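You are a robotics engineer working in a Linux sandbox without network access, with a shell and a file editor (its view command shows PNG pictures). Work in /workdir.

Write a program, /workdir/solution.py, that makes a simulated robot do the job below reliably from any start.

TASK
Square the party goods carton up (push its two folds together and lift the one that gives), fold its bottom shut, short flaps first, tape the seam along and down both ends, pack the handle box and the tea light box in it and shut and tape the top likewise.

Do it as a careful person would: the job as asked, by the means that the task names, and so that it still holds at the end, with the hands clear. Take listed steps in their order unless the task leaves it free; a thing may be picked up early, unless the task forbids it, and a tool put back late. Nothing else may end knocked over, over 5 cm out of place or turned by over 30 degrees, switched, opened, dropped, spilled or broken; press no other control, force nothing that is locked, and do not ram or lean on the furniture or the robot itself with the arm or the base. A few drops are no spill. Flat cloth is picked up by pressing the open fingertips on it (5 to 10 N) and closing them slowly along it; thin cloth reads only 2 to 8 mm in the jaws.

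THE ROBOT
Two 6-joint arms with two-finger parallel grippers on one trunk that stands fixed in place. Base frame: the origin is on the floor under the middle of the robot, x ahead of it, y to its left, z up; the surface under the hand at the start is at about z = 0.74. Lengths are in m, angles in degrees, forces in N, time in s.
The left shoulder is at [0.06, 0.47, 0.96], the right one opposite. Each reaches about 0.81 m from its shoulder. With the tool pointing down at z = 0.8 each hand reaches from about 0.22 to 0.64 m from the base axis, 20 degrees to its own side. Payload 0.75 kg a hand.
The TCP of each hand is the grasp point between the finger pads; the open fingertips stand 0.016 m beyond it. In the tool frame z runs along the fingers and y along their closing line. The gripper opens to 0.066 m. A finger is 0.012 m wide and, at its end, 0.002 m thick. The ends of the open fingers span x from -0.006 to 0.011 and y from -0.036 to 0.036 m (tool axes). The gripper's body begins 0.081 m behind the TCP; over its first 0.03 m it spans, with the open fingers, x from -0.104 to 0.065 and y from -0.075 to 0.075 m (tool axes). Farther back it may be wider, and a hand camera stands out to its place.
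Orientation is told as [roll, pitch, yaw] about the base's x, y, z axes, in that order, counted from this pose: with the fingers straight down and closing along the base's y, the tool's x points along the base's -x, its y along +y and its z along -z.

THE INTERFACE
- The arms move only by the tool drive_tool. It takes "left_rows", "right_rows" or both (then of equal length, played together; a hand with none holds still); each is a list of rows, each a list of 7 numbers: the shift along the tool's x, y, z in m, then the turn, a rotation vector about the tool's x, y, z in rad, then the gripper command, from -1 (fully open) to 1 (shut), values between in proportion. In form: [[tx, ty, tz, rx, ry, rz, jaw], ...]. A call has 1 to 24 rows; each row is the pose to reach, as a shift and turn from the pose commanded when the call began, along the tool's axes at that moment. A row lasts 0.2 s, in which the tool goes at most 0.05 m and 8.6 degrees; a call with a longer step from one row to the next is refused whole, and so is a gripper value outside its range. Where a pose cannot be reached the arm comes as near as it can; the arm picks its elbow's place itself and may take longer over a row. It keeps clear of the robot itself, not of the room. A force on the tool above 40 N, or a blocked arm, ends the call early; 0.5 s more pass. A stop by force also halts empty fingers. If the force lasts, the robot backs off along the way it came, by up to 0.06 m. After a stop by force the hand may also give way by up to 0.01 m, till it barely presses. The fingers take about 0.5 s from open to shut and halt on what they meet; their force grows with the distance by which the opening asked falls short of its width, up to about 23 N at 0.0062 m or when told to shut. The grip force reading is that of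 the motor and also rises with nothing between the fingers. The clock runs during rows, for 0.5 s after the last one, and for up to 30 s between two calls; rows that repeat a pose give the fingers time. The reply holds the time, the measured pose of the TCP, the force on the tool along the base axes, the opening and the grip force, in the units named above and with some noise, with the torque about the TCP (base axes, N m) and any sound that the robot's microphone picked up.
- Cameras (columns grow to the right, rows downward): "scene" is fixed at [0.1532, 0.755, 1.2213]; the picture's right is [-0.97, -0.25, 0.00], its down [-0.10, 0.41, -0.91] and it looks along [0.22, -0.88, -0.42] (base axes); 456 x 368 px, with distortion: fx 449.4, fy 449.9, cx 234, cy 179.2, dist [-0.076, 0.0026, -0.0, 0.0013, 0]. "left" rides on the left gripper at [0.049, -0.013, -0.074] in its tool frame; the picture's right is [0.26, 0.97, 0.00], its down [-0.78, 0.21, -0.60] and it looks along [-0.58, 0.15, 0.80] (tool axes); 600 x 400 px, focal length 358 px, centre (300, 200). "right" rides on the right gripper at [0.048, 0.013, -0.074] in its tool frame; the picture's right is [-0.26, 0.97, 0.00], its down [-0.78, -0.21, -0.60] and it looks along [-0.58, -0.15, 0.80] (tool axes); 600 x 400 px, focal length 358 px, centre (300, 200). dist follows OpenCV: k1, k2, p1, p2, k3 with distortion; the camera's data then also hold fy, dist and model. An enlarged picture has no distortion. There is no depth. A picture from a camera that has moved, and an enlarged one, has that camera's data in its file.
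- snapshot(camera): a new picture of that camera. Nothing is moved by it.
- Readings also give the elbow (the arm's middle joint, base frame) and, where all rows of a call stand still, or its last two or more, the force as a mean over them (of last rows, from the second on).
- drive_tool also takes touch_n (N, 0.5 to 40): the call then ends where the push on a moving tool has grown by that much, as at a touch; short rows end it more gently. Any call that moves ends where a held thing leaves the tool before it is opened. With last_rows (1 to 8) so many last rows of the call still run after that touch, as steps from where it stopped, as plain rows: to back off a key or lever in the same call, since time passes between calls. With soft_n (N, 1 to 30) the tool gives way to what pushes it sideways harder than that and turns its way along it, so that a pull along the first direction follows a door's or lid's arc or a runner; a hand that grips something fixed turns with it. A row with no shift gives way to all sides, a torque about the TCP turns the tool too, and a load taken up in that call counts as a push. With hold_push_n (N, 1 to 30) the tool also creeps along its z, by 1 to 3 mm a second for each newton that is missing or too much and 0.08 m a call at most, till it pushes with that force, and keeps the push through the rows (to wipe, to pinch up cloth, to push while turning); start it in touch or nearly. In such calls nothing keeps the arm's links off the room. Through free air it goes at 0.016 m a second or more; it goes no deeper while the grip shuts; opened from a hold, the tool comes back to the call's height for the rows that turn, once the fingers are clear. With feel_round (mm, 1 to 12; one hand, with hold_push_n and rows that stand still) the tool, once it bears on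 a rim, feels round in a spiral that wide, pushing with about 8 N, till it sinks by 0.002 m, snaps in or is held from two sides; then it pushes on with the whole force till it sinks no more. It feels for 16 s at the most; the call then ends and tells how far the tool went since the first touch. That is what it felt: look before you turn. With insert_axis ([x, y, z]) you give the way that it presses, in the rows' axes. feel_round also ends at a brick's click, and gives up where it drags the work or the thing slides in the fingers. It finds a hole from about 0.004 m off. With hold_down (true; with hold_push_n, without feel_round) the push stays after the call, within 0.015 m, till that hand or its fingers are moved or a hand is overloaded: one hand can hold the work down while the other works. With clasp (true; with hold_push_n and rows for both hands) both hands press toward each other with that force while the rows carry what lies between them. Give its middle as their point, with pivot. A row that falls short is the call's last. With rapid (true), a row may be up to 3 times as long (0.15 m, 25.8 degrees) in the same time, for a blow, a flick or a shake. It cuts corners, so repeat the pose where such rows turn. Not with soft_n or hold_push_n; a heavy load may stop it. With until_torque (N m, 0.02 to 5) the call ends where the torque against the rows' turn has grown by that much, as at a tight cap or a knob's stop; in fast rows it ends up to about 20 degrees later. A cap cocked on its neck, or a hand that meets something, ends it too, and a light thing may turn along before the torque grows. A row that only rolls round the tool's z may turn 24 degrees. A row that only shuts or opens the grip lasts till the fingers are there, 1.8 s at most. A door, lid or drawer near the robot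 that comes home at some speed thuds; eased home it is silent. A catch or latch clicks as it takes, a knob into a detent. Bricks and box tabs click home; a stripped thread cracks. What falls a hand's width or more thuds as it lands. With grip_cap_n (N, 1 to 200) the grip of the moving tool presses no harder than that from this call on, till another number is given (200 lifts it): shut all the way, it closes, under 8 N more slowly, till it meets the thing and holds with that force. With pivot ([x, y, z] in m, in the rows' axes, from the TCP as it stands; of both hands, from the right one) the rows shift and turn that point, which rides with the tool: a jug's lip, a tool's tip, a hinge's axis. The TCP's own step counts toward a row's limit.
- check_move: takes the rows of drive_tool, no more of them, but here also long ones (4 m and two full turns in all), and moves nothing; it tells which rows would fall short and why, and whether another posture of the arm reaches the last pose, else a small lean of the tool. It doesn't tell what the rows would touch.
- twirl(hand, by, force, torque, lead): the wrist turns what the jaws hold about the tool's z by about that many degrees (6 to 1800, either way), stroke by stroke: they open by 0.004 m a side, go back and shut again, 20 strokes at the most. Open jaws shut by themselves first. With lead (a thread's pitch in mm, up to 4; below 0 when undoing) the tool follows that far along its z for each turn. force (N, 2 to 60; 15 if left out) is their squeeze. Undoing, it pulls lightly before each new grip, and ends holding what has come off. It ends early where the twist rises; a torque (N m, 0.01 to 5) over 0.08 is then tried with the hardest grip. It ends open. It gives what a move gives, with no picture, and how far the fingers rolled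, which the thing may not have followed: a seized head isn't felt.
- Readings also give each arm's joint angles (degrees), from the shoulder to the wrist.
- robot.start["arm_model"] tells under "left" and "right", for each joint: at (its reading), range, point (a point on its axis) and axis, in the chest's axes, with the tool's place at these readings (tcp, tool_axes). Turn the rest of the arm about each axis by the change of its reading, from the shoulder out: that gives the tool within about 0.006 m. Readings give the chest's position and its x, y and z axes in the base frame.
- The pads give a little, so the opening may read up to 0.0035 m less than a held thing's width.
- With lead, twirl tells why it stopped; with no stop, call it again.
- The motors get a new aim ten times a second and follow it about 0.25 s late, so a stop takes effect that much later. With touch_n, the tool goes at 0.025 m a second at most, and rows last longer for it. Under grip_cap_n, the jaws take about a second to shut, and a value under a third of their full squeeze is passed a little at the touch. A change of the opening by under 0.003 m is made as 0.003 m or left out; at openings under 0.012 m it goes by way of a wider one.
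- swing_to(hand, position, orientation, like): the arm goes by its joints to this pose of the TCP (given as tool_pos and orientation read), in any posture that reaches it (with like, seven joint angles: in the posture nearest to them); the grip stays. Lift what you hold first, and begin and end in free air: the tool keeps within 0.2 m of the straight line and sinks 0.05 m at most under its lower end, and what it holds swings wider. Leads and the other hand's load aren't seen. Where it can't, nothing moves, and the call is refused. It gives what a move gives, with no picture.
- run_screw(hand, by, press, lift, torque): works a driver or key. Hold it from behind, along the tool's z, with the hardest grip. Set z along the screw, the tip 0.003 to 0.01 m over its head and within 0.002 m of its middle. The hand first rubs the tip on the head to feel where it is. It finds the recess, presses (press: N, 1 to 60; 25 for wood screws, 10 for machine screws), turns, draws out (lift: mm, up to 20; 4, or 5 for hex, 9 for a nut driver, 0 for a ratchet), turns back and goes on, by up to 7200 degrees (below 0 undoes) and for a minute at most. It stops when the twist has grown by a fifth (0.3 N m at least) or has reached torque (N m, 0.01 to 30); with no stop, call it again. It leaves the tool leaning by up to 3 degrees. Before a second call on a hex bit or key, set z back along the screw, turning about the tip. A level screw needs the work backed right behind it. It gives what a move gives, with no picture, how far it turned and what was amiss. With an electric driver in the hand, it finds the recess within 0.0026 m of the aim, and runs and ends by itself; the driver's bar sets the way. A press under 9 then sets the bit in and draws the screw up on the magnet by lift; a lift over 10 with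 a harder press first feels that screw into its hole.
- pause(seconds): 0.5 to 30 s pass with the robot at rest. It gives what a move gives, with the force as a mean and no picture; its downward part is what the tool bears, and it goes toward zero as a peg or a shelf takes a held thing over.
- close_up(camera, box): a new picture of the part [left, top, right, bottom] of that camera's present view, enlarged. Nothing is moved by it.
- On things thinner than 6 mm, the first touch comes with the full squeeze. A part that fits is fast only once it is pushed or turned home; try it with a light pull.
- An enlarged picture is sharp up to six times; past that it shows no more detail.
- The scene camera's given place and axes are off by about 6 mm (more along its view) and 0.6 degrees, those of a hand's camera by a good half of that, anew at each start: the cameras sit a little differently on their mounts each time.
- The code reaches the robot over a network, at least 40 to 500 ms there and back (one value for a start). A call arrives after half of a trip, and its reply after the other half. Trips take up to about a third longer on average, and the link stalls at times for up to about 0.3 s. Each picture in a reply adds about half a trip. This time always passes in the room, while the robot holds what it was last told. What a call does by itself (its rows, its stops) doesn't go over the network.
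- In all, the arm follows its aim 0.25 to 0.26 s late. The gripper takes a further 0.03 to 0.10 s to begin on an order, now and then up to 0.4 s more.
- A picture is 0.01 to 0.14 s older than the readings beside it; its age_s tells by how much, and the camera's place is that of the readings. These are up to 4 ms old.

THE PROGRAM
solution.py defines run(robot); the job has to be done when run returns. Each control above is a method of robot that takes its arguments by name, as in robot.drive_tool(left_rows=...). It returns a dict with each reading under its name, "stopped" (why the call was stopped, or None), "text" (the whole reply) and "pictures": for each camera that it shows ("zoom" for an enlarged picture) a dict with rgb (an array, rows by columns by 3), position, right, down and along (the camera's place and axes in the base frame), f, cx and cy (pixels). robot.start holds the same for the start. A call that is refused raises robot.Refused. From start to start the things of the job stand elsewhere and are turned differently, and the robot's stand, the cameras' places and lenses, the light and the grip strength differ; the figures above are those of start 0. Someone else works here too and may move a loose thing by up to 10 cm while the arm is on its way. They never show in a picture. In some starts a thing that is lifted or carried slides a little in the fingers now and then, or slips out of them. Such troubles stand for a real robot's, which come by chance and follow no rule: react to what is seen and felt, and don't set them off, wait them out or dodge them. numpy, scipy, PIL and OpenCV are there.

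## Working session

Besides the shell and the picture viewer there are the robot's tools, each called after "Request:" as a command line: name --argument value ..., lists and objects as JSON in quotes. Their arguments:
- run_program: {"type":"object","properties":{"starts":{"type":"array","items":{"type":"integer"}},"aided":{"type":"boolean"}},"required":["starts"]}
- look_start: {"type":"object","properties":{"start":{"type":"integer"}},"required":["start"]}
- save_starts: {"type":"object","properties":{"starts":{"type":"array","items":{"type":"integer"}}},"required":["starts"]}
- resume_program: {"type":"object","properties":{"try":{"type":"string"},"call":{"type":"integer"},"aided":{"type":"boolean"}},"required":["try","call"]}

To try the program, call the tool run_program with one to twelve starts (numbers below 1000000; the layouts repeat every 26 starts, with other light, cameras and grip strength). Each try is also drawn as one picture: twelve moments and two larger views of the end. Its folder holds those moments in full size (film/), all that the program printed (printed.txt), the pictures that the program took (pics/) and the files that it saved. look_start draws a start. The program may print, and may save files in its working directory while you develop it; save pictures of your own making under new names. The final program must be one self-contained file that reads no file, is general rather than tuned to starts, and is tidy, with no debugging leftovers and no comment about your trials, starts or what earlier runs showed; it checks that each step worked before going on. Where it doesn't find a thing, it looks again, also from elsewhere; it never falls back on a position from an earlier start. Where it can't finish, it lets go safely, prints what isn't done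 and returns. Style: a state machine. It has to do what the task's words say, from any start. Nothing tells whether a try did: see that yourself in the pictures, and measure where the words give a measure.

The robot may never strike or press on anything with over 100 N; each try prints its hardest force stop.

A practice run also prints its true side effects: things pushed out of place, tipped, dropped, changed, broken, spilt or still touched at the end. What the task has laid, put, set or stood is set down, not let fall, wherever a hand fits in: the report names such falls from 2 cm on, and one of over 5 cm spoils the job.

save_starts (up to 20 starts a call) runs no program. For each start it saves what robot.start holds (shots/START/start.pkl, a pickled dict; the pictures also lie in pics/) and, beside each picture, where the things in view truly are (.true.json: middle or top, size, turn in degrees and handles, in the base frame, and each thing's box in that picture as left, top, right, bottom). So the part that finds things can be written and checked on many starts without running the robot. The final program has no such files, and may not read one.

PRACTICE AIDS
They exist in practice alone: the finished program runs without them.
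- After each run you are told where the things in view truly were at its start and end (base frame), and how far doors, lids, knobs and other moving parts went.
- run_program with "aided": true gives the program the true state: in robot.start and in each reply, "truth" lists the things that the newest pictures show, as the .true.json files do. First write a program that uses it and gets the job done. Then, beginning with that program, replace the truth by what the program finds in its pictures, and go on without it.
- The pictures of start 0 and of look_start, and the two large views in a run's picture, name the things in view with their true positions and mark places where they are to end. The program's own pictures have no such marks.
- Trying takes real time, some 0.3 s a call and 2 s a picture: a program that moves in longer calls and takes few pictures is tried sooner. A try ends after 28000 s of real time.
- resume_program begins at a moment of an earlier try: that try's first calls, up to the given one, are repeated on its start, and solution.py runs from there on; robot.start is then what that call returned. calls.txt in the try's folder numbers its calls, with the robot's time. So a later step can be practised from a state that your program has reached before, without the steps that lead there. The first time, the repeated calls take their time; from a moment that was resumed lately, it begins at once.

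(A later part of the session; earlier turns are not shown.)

View /workdir/view/a.png

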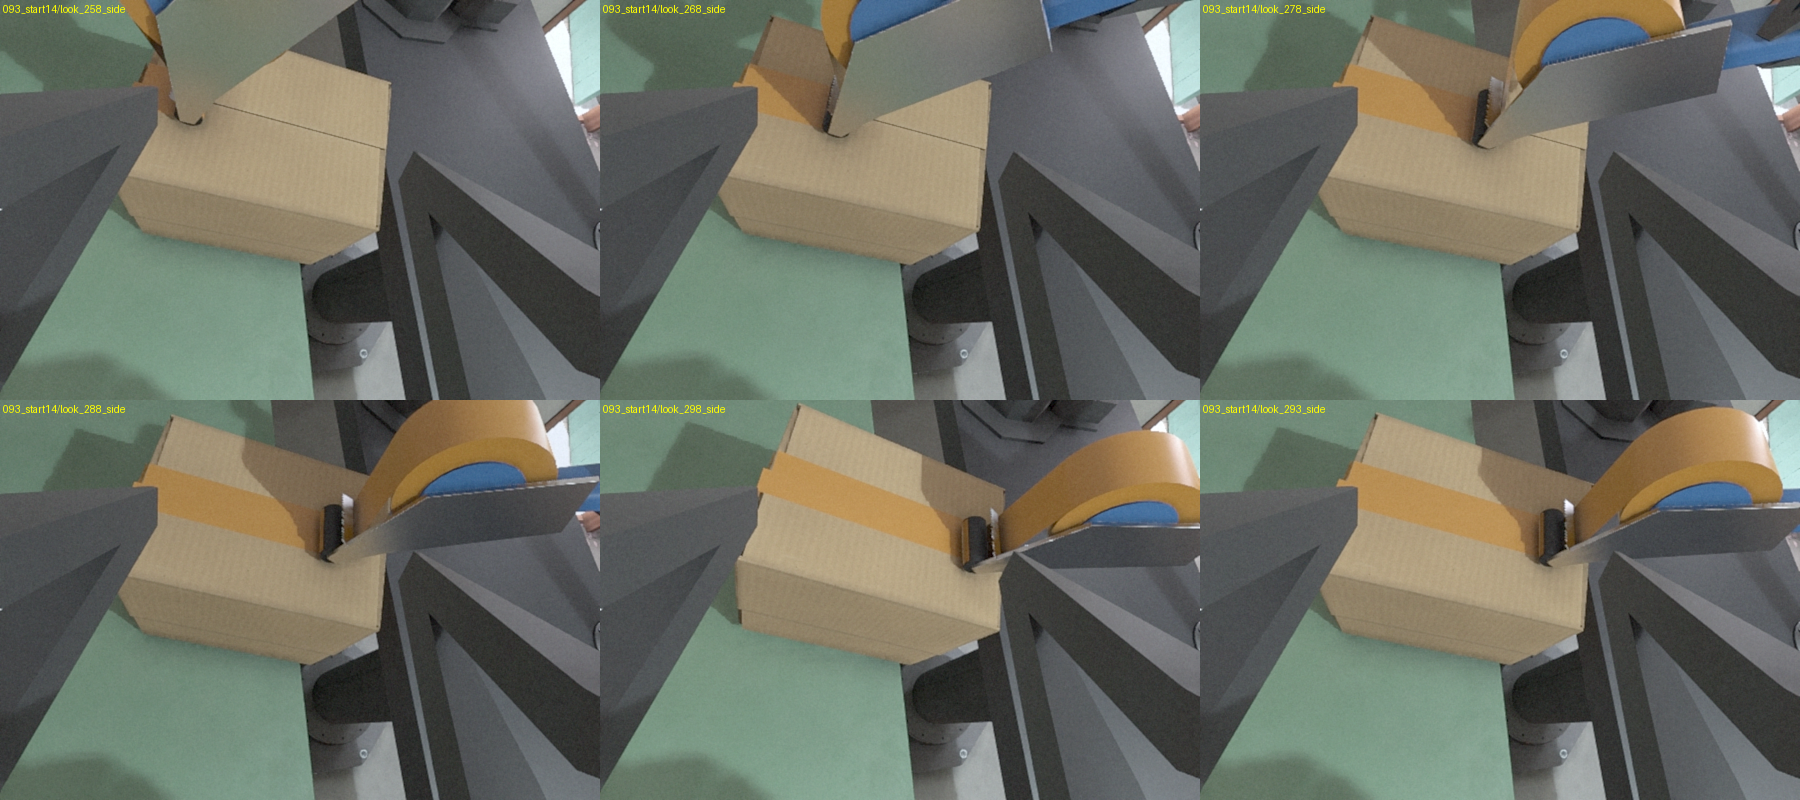

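```bash
cd /workdir && ls && wc -l src/*.py && cat src/a_base.py
```

```text
__pycache__
build.py
chroma.py
dev.py
dry.py
dry2.py
j2.py
job.py
lay.py
lib.py
looks.py
mont.py
pics
runs
shots
solution.py
src
start0
t.py
view
vt.py
vt1.py
vt2.py
vt3.py
  334 src/a_base.py
  391 src/b_eyes.py
  301 src/c_hands.py
  106 src/d_boxes.py
  154 src/e_gun.py
  185 src/f_job.py
  154 src/z_dev.py
   42 src/zz_exp.py
 1667 total
"""Erects the party goods carton, tapes its bottom, packs the two boxes and tapes its top.

The job is a state machine (see Job): each state looks, acts, checks its result and names the
next state. Lengths are in m, angles in degrees, forces in N, all in the robot's base frame.
"""
import copy
import itertools
import math
from collections import namedtuple

import cv2
import numpy as np
from scipy import ndimage
from scipy.spatial.transform import Rotation

TABLE = 0.74
HANDS = ("left", "right")
SIDE = {"left": 1.0, "right": -1.0}

# The carton: outer half sizes, wall height, flap length, and the flat blank about its front wall.
HALF_LENGTH, HALF_WIDTH, WALL, FLAP, BOARD = 0.1235, 0.0885, 0.121, 0.085, 0.0035
FOLDS = {"left": 0.12, "right": -0.29}
RIM_INVERTED = TABLE + FLAP + WALL
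RIM_UPRIGHT = TABLE + 2 * BOARD + WALL
RIM = {"bottom": RIM_INVERTED, "top": RIM_UPRIGHT}
BOX_SIZES = {"handle box": (0.15, 0.055, 0.038), "tea light box": (0.125, 0.045, 0.036)}

# The tape gun as it lies, from the middle of its roll and the table: where it is gripped, and its roller.
GUN_GRIP, GUN_ROLLER = np.array([-0.118, -0.0265, 0.029]), np.array([0.105, -0.06, 0.029])
ROLLER_RADIUS, TAPE_WIDTH = 0.012, 0.048


class Trouble(Exception):
    """A step did not work out."""


class Unseen(Trouble):
    """A thing is not in the pictures where it was looked for."""


class Dropped(Trouble):
    """What the hand held has left it."""


# ---------------------------------------------------------------------------- geometry

def vec(*values):
    return np.array(values, float)


UP = vec(0, 0, 1)


def sind(angle):
    return math.sin(math.radians(angle))


def cosd(angle):
    return math.cos(math.radians(angle))


def wrap(angle, period=360):
    return (angle + period / 2) % period - period / 2


def unit(v):
    return np.asarray(v, float) / np.linalg.norm(v)


def heading(azimuth):
    return vec(cosd(azimuth), sind(azimuth), 0)


def azimuth_of(v):
    return math.degrees(math.atan2(v[1], v[0]))


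def rot_x(angle):
    c, s = cosd(angle), sind(angle)
    return np.array([[1, 0, 0], [0, c, -s], [0, s, c]])


def rot_y(angle):
    c, s = cosd(angle), sind(angle)
    return np.array([[c, 0, s], [0, 1, 0], [-s, 0, c]])


def rot_z(angle):
    c, s = cosd(angle), sind(angle)
    return np.array([[c, -s, 0], [s, c, 0], [0, 0, 1]])


def rotvec(matrix):
    return Rotation.from_matrix(matrix).as_rotvec()


def turned(vector):
    return Rotation.from_rotvec(vector).as_matrix()


class Place(namedtuple("Place", "x y yaw")):
    """Where a thing stands on the table."""

    def point(self, along=0.0, across=0.0, z=0.0):
        return vec(self.x, self.y, 0) + rot_z(self.yaw) @ vec(along, across, z)

    def local(self, point):
        return (point - self.point()) @ rot_z(self.yaw)

    def distance(self, other):
        return math.hypot(self.x - other.x, self.y - other.y)

    def toward(self, other, share):
        return Place(*(a + (b - a) * share for a, b in zip(self, other)))

    def corners(self, length, width):
        return np.array([self.point(a * length / 2, b * width / 2)
                         for a, b in ((1, 1), (-1, 1), (-1, -1), (1, -1))])


# ---------------------------------------------------------------------------- the arms

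Pose = namedtuple("Pose", "p R jaw")
OPEN, SHUT = -1.0, 1.0
TIP = vec(0.003, 0, 0.016)
TOOL_DOWN = np.diag([-1.0, 1.0, -1.0])
SHOULDER = {"left": vec(0.06, 0.47, 0.96), "right": vec(0.06, -0.47, 0.96)}
UPPER_ARM, FOREARM, HAND = math.hypot(0.3, 0.06), 0.3, 0.1997
ELBOW_OFFSET = math.degrees(math.atan2(0.06, 0.3))
WRIST_TO_TOOL = np.array([[0, 0, 1.0], [0, 1, 0], [-1, 0, 0]])
JOINT_LOW, JOINT_HIGH = vec(-175, -104, 2, -175, -105, -175), vec(175, 70, 178, 175, 126, 175)
STIFFNESS = vec(85, 240, 350, 140, 600, 20)


def jaw_for(width):
    return float(np.clip(1 - 2 * width / 0.066, OPEN, SHUT))


def leaning(azimuth, tilt, roll=0):
    """Tool axes with the wrist leaning by tilt toward azimuth and the closing line level.

    With roll 0 the hand's camera is on the lower side, with roll 180 on the upper side.
    """
    return rot_z(azimuth + 180) @ rot_y(-tilt) @ TOOL_DOWN @ rot_z(roll)


def tip_at(point, axes, jaw):
    return Pose(point - axes @ TIP, axes, jaw)


def shifted(pose, shift):
    return pose._replace(p=pose.p + shift)


RESTING = {hand: Pose(vec(0.30, 0.30 * SIDE[hand], 1.20), leaning(100 * SIDE[hand], 18), OPEN) for hand in HANDS}


def forward(hand, q):
    """The tool's place and axes at the joint angles q."""
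    side = -SIDE[hand]
    base = rot_z(side * q[0])
    forearm = base @ rot_y(q[1] + q[2] - 90)
    wrist = SHOULDER[hand] + base @ rot_y(q[1] + ELBOW_OFFSET) @ UP * UPPER_ARM + forearm[:, 0] * FOREARM
    axes = forearm @ rot_x(side * q[3]) @ rot_y(q[4]) @ rot_x(side * q[5]) @ WRIST_TO_TOOL
    return wrist + axes[:, 2] * HAND, axes


def stretch(hand, pose):
    """How far the wrist is from the shoulder."""
    return np.linalg.norm(pose.p - pose.R[:, 2] * HAND - SHOULDER[hand])


def posture(hand, pose, margin=0.0):
    """The joint angles for a pose, with the wrist bent forward, or None where it is out of reach."""
    side, reach = -SIDE[hand], stretch(hand, pose)
    if not 0.1 < reach < UPPER_ARM + FOREARM - 1e-4:
        return None
    wrist = pose.p - pose.R[:, 2] * HAND - SHOULDER[hand]
    at_shoulder = math.acos((UPPER_ARM ** 2 + reach ** 2 - FOREARM ** 2) / (2 * UPPER_ARM * reach))
    at_elbow = math.acos((UPPER_ARM ** 2 + FOREARM ** 2 - reach ** 2) / (2 * UPPER_ARM * FOREARM))
    swing = azimuth_of(wrist)
    lift = math.degrees(math.atan2(math.hypot(*wrist[:2]), wrist[2]) - at_shoulder) - ELBOW_OFFSET
    bend = 180 - math.degrees(at_elbow) + ELBOW_OFFSET
    m = (rot_z(swing) @ rot_y(lift + bend - 90)).T @ pose.R @ WRIST_TO_TOOL.T
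    q = vec(side * swing, lift, bend, side * math.degrees(math.atan2(m[1, 0], -m[2, 0])),
            math.degrees(math.acos(np.clip(m[0, 0], -1, 1))), side * math.degrees(math.atan2(m[0, 1], m[0, 2])))
    return q if min((q - JOINT_LOW).min(), (JOINT_HIGH - q).min()) >= margin else None


def within_reach(hand, *poses):
    """Whether the arm takes all these poses with something to spare."""
    postures = [posture(hand, pose, 4) for pose in poses]
    return (all(q is not None and q[4] > 12 for q in postures)
            and all(stretch(hand, pose) < 0.596 for pose in poses)
            and all(np.abs(a - b).max() < 120 for a, b in zip(postures, postures[1:])))


def viewpoint(hand, target, azimuth=None, distance=0.56):
    """A pose from which the hand's camera sees target between the open fingers."""
    sight = unit(vec(-0.47, 0.12 * SIDE[hand], 0.88))
    camera = vec(0.049, -0.013 * SIDE[hand], -0.074)
    for tilt in range(15, 50, 5):
        axes = leaning(100 * SIDE[hand] if azimuth is None else azimuth, tilt)
        pose = Pose(target - axes @ (distance * sight + camera), axes, OPEN)
        if within_reach(hand, pose) and pose.p[2] > 1.02 and abs(pose.p[1]) < 0.6:
            return pose
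    return RESTING[hand]


def pushing(hand, pose, force, point=TIP):
    """The command at which the soft joints keep the hand at pose while its point exerts force."""
    q = posture(hand, pose, -10)
    if q is None:
        raise Trouble(f"the {hand} hand cannot reach where it has to push")

    def place(angles):
        p, axes = forward(hand, angles)
        return p + axes @ point

    jacobian = np.array([place(q + 0.01 * e) - place(q) for e in np.eye(6)]) / math.radians(0.01)
    return Pose(*forward(hand, q + np.degrees(jacobian @ force / STIFFNESS)), pose.jaw)


class Arms:
    """Drives the hands through poses in the base frame and keeps the latest readings."""

    def __init__(self, robot):
        self.robot = robot
        self.readings = robot.start
        self.heard = ""
        self.command = {hand: self.pose(hand, OPEN) for hand in HANDS}

    def call(self, tool, **arguments):
        try:
            reply = getattr(self.robot, tool)(**arguments)
        except self.robot.Refused as refusal:
            raise Trouble(f"the robot refused: {refusal}") from refusal
        if "left_tool_pos" in reply:
            self.readings = reply
        self.heard += " ".join(line for line in reply["text"].splitlines() if line.startswith("heard"))
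        return reply

    def listen(self):
        """The sounds since the last time of asking."""
        heard, self.heard = self.heard, ""
        return heard

    def pose(self, hand, jaw=None):
        turn = Rotation.from_euler("xyz", self.readings[hand + "_orientation"], degrees=True)
        return Pose(vec(*self.readings[hand + "_tool_pos"]), turn.as_matrix() @ TOOL_DOWN, jaw)

    def tip(self, hand):
        pose = self.pose(hand)
        return pose.p + pose.R @ TIP

    def width(self, hand):
        return self.readings[hand + "_width"]

    def force(self, hand):
        return vec(*self.readings[hand + "_wrist_force"])

    def torque(self, hand):
        return vec(*self.readings[hand + "_ft_torque"])

    def move(self, left=None, right=None, step=0.035, turn=7.0, hold=1, **options):
        """Goes in straight lines through a pose, or a list of poses, for each hand that is given."""
        paths = {hand: path if isinstance(path, list) else [path]
                 for hand, path in zip(HANDS, (left, right)) if path is not None}
        rows = {hand: [self.command[hand]] for hand in paths}
        for index in range(max(len(path) for path in paths.values())):
            legs = {}
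            for hand, path in paths.items():
                start, goal = rows[hand][-1], path[min(index, len(path) - 1)]
                legs[hand] = start, goal, rotvec(start.R.T @ goal.R)
            count = max(max(np.linalg.norm(goal.p - start.p) / step, math.degrees(np.linalg.norm(arc)) / turn)
                        for start, goal, arc in legs.values())
            count = max(1, math.ceil(count - 1e-6))
            for hand, (start, goal, arc) in legs.items():
                rows[hand] += [Pose(start.p + (goal.p - start.p) * share, start.R @ turned(arc * share), goal.jaw)
                               for share in np.arange(1, count + 1) / count]
        rows = {hand: poses[1:] + poses[-1:] * hold for hand, poses in rows.items()}
        for hand, poses in rows.items():
            if posture(hand, poses[-1]) is None:
                raise Trouble(f"the {hand} hand cannot reach {poses[-1].p.round(3)}")
        for first in range(0, len(next(iter(rows.values()))), 24):
            self.drive({hand: poses[first:first + 24] for hand, poses in rows.items()}, options)

    def drive(self, rows, options):
        arguments = dict(options)
        for hand, poses in rows.items():
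            p, axes, _ = self.command[hand]
            arguments[hand + "_rows"] = [
                [float(v) for v in (*((pose.p - p) @ axes), *rotvec(axes.T @ pose.R), pose.jaw)] for pose in poses]
        reply = self.call("drive_tool", **arguments)
        stop = reply["stopped"] or next((line for line in reply["text"].splitlines() if "out of reach" in line), None)
        for hand, poses in rows.items():
            self.command[hand] = self.pose(hand, poses[-1].jaw) if stop else poses[-1]
        if stop:
            raise (Dropped if "left the tool" in stop else Trouble)(stop.split(";")[0])

    def both(self, path_of, **options):
        self.move(**{hand: path_of(hand) for hand in HANDS}, **options)

    def swing(self, left=None, right=None, step=0.035, turn=7.0):
        """Goes by the joints to a pose for each hand that is given."""
        goals = {hand: goal for hand, goal in zip(HANDS, (left, right)) if goal is not None}
        ends = {}
        for hand, goal in goals.items():
            start, end = posture(hand, self.command[hand], -10), posture(hand, goal)
            if start is None:
                start = np.delete(self.readings[hand + "_joint angles"], 2)
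            if end is None:
                raise Trouble(f"the {hand} hand cannot reach {goal.p.round(3)}")
            ends[hand] = start, end
        for count in itertools.count(2):
            paths = {hand: [Pose(*forward(hand, start + (end - start) * share), goals[hand].jaw)
                            for share in np.linspace(0, 1, count + 1)] for hand, (start, end) in ends.items()}
            if all(np.linalg.norm(b.p - a.p) < step and math.degrees(np.linalg.norm(rotvec(a.R.T @ b.R))) < turn
                   for path in paths.values() for a, b in zip(path, path[1:])):
                break
        self.move(**{hand: path[1:] for hand, path in paths.items()}, step=step, turn=turn)

    def settle(self, axes=(1, 1, 1), tolerance=0.0015, **goals):
        """Corrects the commands till the hands read where they should; returns the corrections."""
        for _ in range(4):
            errors = {hand: (goal.p - self.pose(hand).p) * axes for hand, goal in goals.items()}
            if all(np.abs(error).max() < tolerance for error in errors.values()):
                break
            self.move(**{hand: shifted(self.command[hand], np.clip(error, -0.012, 0.012))
                         for hand, error in errors.items()})
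        return {hand: self.command[hand].p - goal.p for hand, goal in goals.items()}

    def grip(self, hand, jaw, hold=3, **options):
        self.move(**{hand: self.command[hand]._replace(jaw=jaw)}, hold=hold, **options)
```

```bash
cd /workdir && cat src/e_gun.py && cat src/f_job.py
```

```text
# ---------------------------------------------------------------------------- handling the tape gun

GUN_NOSE = 0.235
ROLLER_IN_HAND = vec(0.10, 0.036, 0.21)


class GunWork:
    """The moves that the right hand makes with the tape gun."""

    def __init__(self, arms, eyes):
        self.arms, self.eyes = arms, eyes
        self.roller, self.trim, self.depth = ROLLER_IN_HAND, 0 * UP, 0.0

    @staticmethod
    def on_arc(gun, angle, rise=0.0, jaw=SHUT):
        """The hand at the handle while the gun is tipped up by angle about its nose."""
        along = GUN_NOSE * (1 - cosd(angle)) - GUN_GRIP[2] * sind(angle)
        z = GUN_NOSE * sind(angle) + GUN_GRIP[2] * cosd(angle)
        return Pose(gun.point(GUN_GRIP[0] + along, GUN_GRIP[1], TABLE + z + rise),
                    leaning(gun.yaw + 180, angle / 3, 180), jaw)

    def take(self, gun):
        """Grips the handle lightly, lets the gun swing down as it is lifted, then grips it hard."""
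        arms = self.arms
        arms.swing(right=self.on_arc(gun, 0, 0.16, OPEN))
        for _ in range(3):
            arms.move(right=self.on_arc(gun, 0, 0.09, OPEN))
            trim = arms.settle(right=self.on_arc(gun, 0, 0.09, OPEN))["right"]
            before, gun = gun, self.eyes.gun_below(gun)
            if before.distance(gun) < 0.015:
                break
        arms.move(right=[shifted(self.on_arc(gun, 0, rise, OPEN), trim) for rise in (0.05, -0.005)], step=0.015)
        arms.grip("right", SHUT, hold=6, grip_cap_n=13)
        self.check_grip()
        arms.move(right=[shifted(self.on_arc(gun, angle, 0.006), trim) for angle in range(5, 61, 5)],
                  step=0.015, hold=0)
        arms.grip("right", SHUT, grip_cap_n=200)
        arms.move(right=shifted(self.on_arc(gun, 60, 0.07), vec(-0.03, 0, 0)), step=0.02, turn=4)
        self.check_grip()
        return gun

    def check_grip(self):
        if not 0.018 < self.arms.width("right") < 0.03:
            raise Dropped("the tape gun is not in the hand")

    def put_back(self, gun):
        """Stands the gun on its nose and lowers the handle to the table."""
        arms = self.arms
        arms.move(right=shifted(self.on_arc(gun, 88, 0.05), vec(-0.03, 0, 0)), step=0.025, turn=5)
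        arms.move(right=[self.on_arc(gun, 88, 0.015)] + [self.on_arc(gun, angle, 0.008) for angle in (80, 70, 60, 50)],
                  step=0.012, hold=0)
        arms.move(right=[self.on_arc(gun, angle, 0.004) for angle in range(45, 0, -5)] + [self.on_arc(gun, 0, -0.004)],
                  step=0.015, hold=2, grip_cap_n=13)
        arms.grip("right", OPEN, grip_cap_n=200)
        arms.move(right=self.on_arc(gun, 0, 0.14, OPEN), step=0.025)

    def rolling(self, carton, along, z, lean):
        """The hand's pose that has the gun hanging in the seam's plane with its roller at (along, z).

        The lean is that of the line from the roller up to the grip, toward the near end.
        """
        skew = math.degrees(math.atan2(self.roller[0], self.roller[2]))
        offset = math.degrees(math.asin(unit(self.roller)[1]))
        for more in range(16):
            axes = leaning(carton.yaw, lean + offset + more, -90) @ rot_y(-skew)
            pose = Pose(carton.point(along, 0, z) - axes @ self.roller + self.trim, axes, SHUT)
            if stretch("right", pose) < 0.596:
                break
        return pose

    def line_up(self, carton, end):
        """Brings the roller over the far end of the seam and measures where it is in the hand; returns the carton."""
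        arms, top = self.arms, RIM[end] + BOARD
        self.roller, self.trim = ROLLER_IN_HAND, 0 * UP
        arms.move(right=CARRY, step=0.025, turn=5)
        arms.swing(right=SKEWED, step=0.025, turn=6)
        arms.grip("right", SHUT)
        arms.move(right=self.rolling(carton, -0.15, top + 0.06, 27), step=0.025, turn=5)
        for _ in range(4):
            hover = self.rolling(carton, -0.165, top + 0.025, 21)
            arms.move(right=hover, step=0.015, hold=2)
            self.check_grip()
            hand = arms.pose("right")
            carton, seen = self.eyes.roller(carton, end, self.roller)
            before, self.roller, self.trim = self.roller, (seen - hand.p) @ hand.R, (hover.p - hand.p) / 2
            if np.linalg.norm(self.roller - before) < 0.012:
                return carton
        raise Trouble("the tape gun does not keep its place in the hand")

    def go(self, carton, along, z, lean):
        """Takes the roller to a place and returns the torque that pries the gun up, about the wrist."""
        self.arms.move(right=self.rolling(carton, along, z, lean), step=0.01)
        return self.arms.torque("right") @ heading(carton.yaw + 90)

    def press_along(self, carton, stages, inward, load_of, depth=0.0):
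        """Rolls through the stages, going deeper along inward till the torque shows a firm press.

        The wrist has play, so the roller only presses once the hand aims well into the carton.
        """
        for along, z, lean in stages:
            for _ in range(5):
                load = load_of(self.go(carton, along + depth * inward[0], z + depth * inward[1], lean))
                depth = min(depth + np.clip(0.012 * (0.9 - load), -0.008, 0.008), 0.035)
                if load > 0.45:
                    break
        return depth

    @staticmethod
    def on_top(top, along, lean):
        return along, top + ROLLER_RADIUS - 0.02 - 0.0008 * (lean - 19), lean

    def tape_far_end(self, carton, top):
        """Rolls up the far wall, over its edge and along the first part of the seam.

        Down the wall the gun has to hang plumb, or its side plate keeps the roller off.
        """
        wall = -HALF_LENGTH - ROLLER_RADIUS
        self.go(carton, wall - 0.03, top - 0.02, 11)
        self.go(carton, wall - 0.02, top - 0.048, 3)
        climb = [(wall + 0.038, top + z, lean) for z, lean in ((-0.048, -5), (-0.028, -2), (-0.005, 5))]
        depth = self.press_along(carton, climb, (1, 0), float)
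        self.go(carton, wall + 0.034 + depth, top + 0.012, 12)
        self.go(carton, wall + 0.05 + depth, top + 0.002, 16)
        self.depth = self.press_along(carton, [self.on_top(top, -0.06, 18), self.on_top(top, -0.035, 19)],
                                      (0, -1), float)

    def tape_middle(self, carton, top):
        stages = [self.on_top(top, along, 19 + 38 * (along + 0.035) / 0.175) for along in np.linspace(-0.01, 0.14, 7)]
        self.depth = self.press_along(carton, stages, (0, -1), float, self.depth)

    def tape_near_end(self, carton, top):
        """Rolls on till the gun drops off the near edge, then down the near wall, and breaks the tape."""
        wall = HALF_LENGTH + ROLLER_RADIUS
        for along in np.arange(0.148, 0.21, 0.008):
            if self.go(carton, *self.on_top(top - self.depth, along, 57)) < -0.1:
                break
        else:
            raise Trouble("the roller does not come to the carton's near edge")
        hanging = self.go(carton, along - 0.005, top - 0.003, 57)
        descent = [(along - 0.05, top + z, 57) for z in (-0.003, -0.025, -0.048)]
        self.press_along(carton, descent, (-1, 0), lambda torque: 1.2 * (hanging - torque))
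        self.go(carton, along, top - 0.045, 57)
        self.go(carton, wall + 0.055, top + 0.07, 46)
        self.arms.move(right=self.rolling(carton, 0.05, top + 0.1, 36), step=0.025, turn=5)

    def carry_back(self):
        self.arms.move(right=SKEWED, step=0.025, turn=5)
        self.arms.swing(right=CARRY, step=0.025, turn=6)


CARRY = Pose(vec(0.31, -0.50, 1.14), leaning(180, 10, 180), SHUT)
SKEWED = Pose(vec(0.33, -0.36, 1.21), leaning(167, 20, -90) @ rot_y(-26), SHUT)


# ---------------------------------------------------------------------------- the job

WORK = {"bottom": Place(0.395, -0.045, 90), "top": Place(0.365, -0.045, 90)}
TAPING = {"bottom": Place(0.365, -0.125, 167), "top": Place(0.39, -0.11, 167)}
GUN_AREA, BLANK_AREA, BOX_AREA = vec(0.47, -0.61, TABLE), vec(0.40, -0.22, TABLE), vec(0.45, 0.14, TABLE)
LOOKS = ((0, 0.56, vec(0, 0, 0)), (25, 0.6, vec(-0.04, 0.05, 0)), (-25, 0.52, vec(0.04, -0.05, 0)))
OPENINGS = (0.020, 0.0165, 0.0235)


class Job:
    """The state machine. Each state returns the name of the next one, or None at the end."""

    def __init__(self, robot):
        self.arms = Arms(robot)
        self.eyes = Eyes(self.arms)
        self.work = CartonWork(self.arms)
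        self.box_work = BoxWork(self.arms, self.eyes)
        self.gun_work = GunWork(self.arms, self.eyes)
        self.end = "bottom"
        self.carton = self.gun = self.gun_home = self.blank_goal = None
        self.boxes = {}
        self.to_pack = list(BOX_SIZES)
        self.lifts = 0

    def see(self, target, find, hands=HANDS, azimuth=100):
        """Turns the hands' cameras on target and calls find; where that fails, looks from elsewhere."""
        for turn, distance, shift in LOOKS:
            self.arms.swing(**{hand: viewpoint(hand, target + shift, (azimuth + turn) * SIDE[hand], distance)
                               for hand in hands})
            try:
                return find()
            except Unseen as unseen:
                last = unseen
        raise last

    def see_gun(self):
        return self.see(self.gun.point(-0.03, z=TABLE) if self.gun else GUN_AREA, self.eyes.gun, ("right",), -125)

    def see_lying(self):
        target = self.carton.point(-0.05, z=TABLE + 0.04) if self.carton else BLANK_AREA
        self.carton, opening = self.see(target, lambda: self.eyes.lying(flat=not self.lifts))
        return opening

    def see_standing(self, *stages, hands=HANDS):
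        seen = self.see(self.carton.point(z=RIM[self.end] - 0.06),
                        lambda: self.eyes.standing(self.carton, self.end, stages, hands + ("scene",)), hands)
        self.carton = seen.place
        return seen

    def survey(self):
        self.gun = self.gun_home = self.see_gun()
        self.blank_goal = Place(0.39, max(-0.09, self.gun.y + 0.053 + 0.45), 90)
        return "make_room"

    def make_room(self):
        """Moves each box that lies in the way, or where it cannot be taken for packing, to the left."""
        self.boxes = self.see(BOX_AREA, lambda: self.eyes.boxes(self.to_pack))
        outlines = {name: place.corners(*BOX_SIZES[name][:2]) for name, place in self.boxes.items()}
        row = self.blank_goal.y + 0.305
        for name in sorted(self.boxes, key=lambda name: self.boxes[name].x):
            if outlines[name][:, 1].min() < row - 0.045 or not self.packing_grasp(name, self.boxes[name]):
                self.park(name, row, [outline for other, outline in outlines.items() if other != name])
                return "make_room"
        return "place_blank"

    @staticmethod
    def packing_grasp(name, place):
        return next((grasp for grasp in PACKING_GRASPS if can_grasp(name, place, grasp)), None)

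    def park(self, name, row, others):
        place = self.boxes[name]
        slots = [Place(x, row + shift, 0) for shift in (0, 0.04, 0.08) for x in (0.365, 0.55, 0.34, 0.58, 0.61, 0.46)]
        slots = [slot for slot in slots if self.packing_grasp(name, slot)
                 and all(gap_between(slot.corners(*BOX_SIZES[name][:2]), other) > 0.03 for other in others)]
        for grasp in (grasp for grasp in ANY_GRASP if can_grasp(name, place, grasp)):
            for slot, turn in itertools.product(slots, (0, 180)):
                slot, level = slot._replace(yaw=turn), grasp._replace(roll=0)
                if can_grasp(name, slot, level):
                    print("park", name, place, grasp, slot)
                    self.box_work.put(name, slot, level, self.box_work.pick(name, place, grasp))
                    return
        raise Trouble(f"the {name} cannot be moved out of the way")

    def place_blank(self):
        """Slides the flat carton to where both hands reach its folds."""
        goal = self.blank_goal
        if self.see_lying() > 45:
            return "stand_up"
        if self.carton.distance(goal) < 0.02 and abs(self.carton.yaw - goal.yaw) < 7:
            return "square_up"
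        if self.work.drag(self.carton, goal, {"left": 0.07, "right": -0.2}):
            self.carton = goal
            return "place_blank"
        nearer = Place(min(self.carton.x, goal.x), goal.y, self.carton.yaw)
        if self.work.drag(self.carton, nearer, {"right": BLANK_MIDDLE}):
            self.carton = nearer
            return "place_blank"
        raise Trouble("the flat carton is out of reach")

    def square_up(self):
        self.lifts += 1
        self.work.raise_fold(self.carton, OPENINGS[(self.lifts - 1) % len(OPENINGS)])
        return "stand_up"

    def stand_up(self):
        opening = self.see_lying()
        if opening < 45:
            return "place_blank"
        middle = Place(*self.carton.point(-HALF_WIDTH * cosd(opening))[:2], self.carton.yaw)
        self.work.roll(middle, WORK["bottom"], STAND_UP)
        self.carton = WORK["bottom"]
        return "fold_short_flaps"

    def fold_short_flaps(self):
        """Folds the short flaps in till they stay below the rim by themselves."""
        folded = min(self.see_standing(UPRIGHT, BROKEN, CREASED).short_flaps)
        if folded > 75:
            return "turn_for_taping"
        if folded < 12:
            self.work.break_short_flaps(self.carton, RIM[self.end])
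        else:
            self.work.crease_short_flaps(self.carton, RIM[self.end])
        return "fold_short_flaps"

    def steer_to(self, goal, stage):
        """Takes the carton to goal; tells whether it was there already."""
        carton = self.see_standing(stage).place
        if carton.distance(goal) < 0.015 and abs(carton.yaw - goal.yaw) < 6:
            return True
        self.work.steer(carton, goal, RIM[self.end])
        self.carton = goal
        return False

    def turn_for_taping(self):
        return "fold_long_flaps" if self.steer_to(TAPING[self.end], CREASED) else "turn_for_taping"

    def fold_long_flaps(self):
        self.work.shut_long_flaps(self.carton, RIM[self.end])
        if min(self.see_standing(CLOSED, SPRUNG, hands=("right",)).long_flaps) < 70:
            raise Trouble("a long flap has escaped the hand")
        return "take_gun"

    def take_gun(self):
        self.gun = self.gun_home = self.gun_work.take(self.see_gun())
        return "tape"

    def tape(self):
        gun, top = self.gun_work, RIM[self.end] + BOARD
        self.carton = carton = gun.line_up(self.carton, self.end)
        gun.tape_far_end(carton, top)
        self.work.lift_left()
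        self.work.steady(carton, top)
        gun.tape_middle(carton, top)
        gun.tape_near_end(carton, top)
        self.work.lift_left()
        return "return_gun"

    def return_gun(self):
        self.gun_work.carry_back()
        self.gun_work.put_back(self.gun_home)
        self.gun = self.see_gun()
        return "turn_over" if self.end == "bottom" else "finish"

    def turn_over(self):
        self.work.roll(self.see_standing(CLOSED, SPRUNG).place, TAPING["bottom"], TURN_OVER)
        self.carton, self.end = TAPING["bottom"], "top"
        return "turn_back"

    def turn_back(self):
        return "pack" if self.steer_to(WORK["top"], UPRIGHT) else "turn_back"

    def pack(self):
        name = self.to_pack[0]
        carton = self.see_standing(UPRIGHT).place
        place = self.see(self.boxes[name].point(z=TABLE), lambda: self.eyes.boxes([name]), ("left",))[name]
        height = self.box_work.pick(name, place, self.packing_grasp(name, place))
        self.box_work.pack(name, carton, 20 if len(self.to_pack) == 2 else -15, height)
        self.to_pack.remove(name)
        return "pack" if self.to_pack else "fold_short_flaps"

    def finish(self):
        self.see_standing(CLOSED, SPRUNG)
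        return None
```

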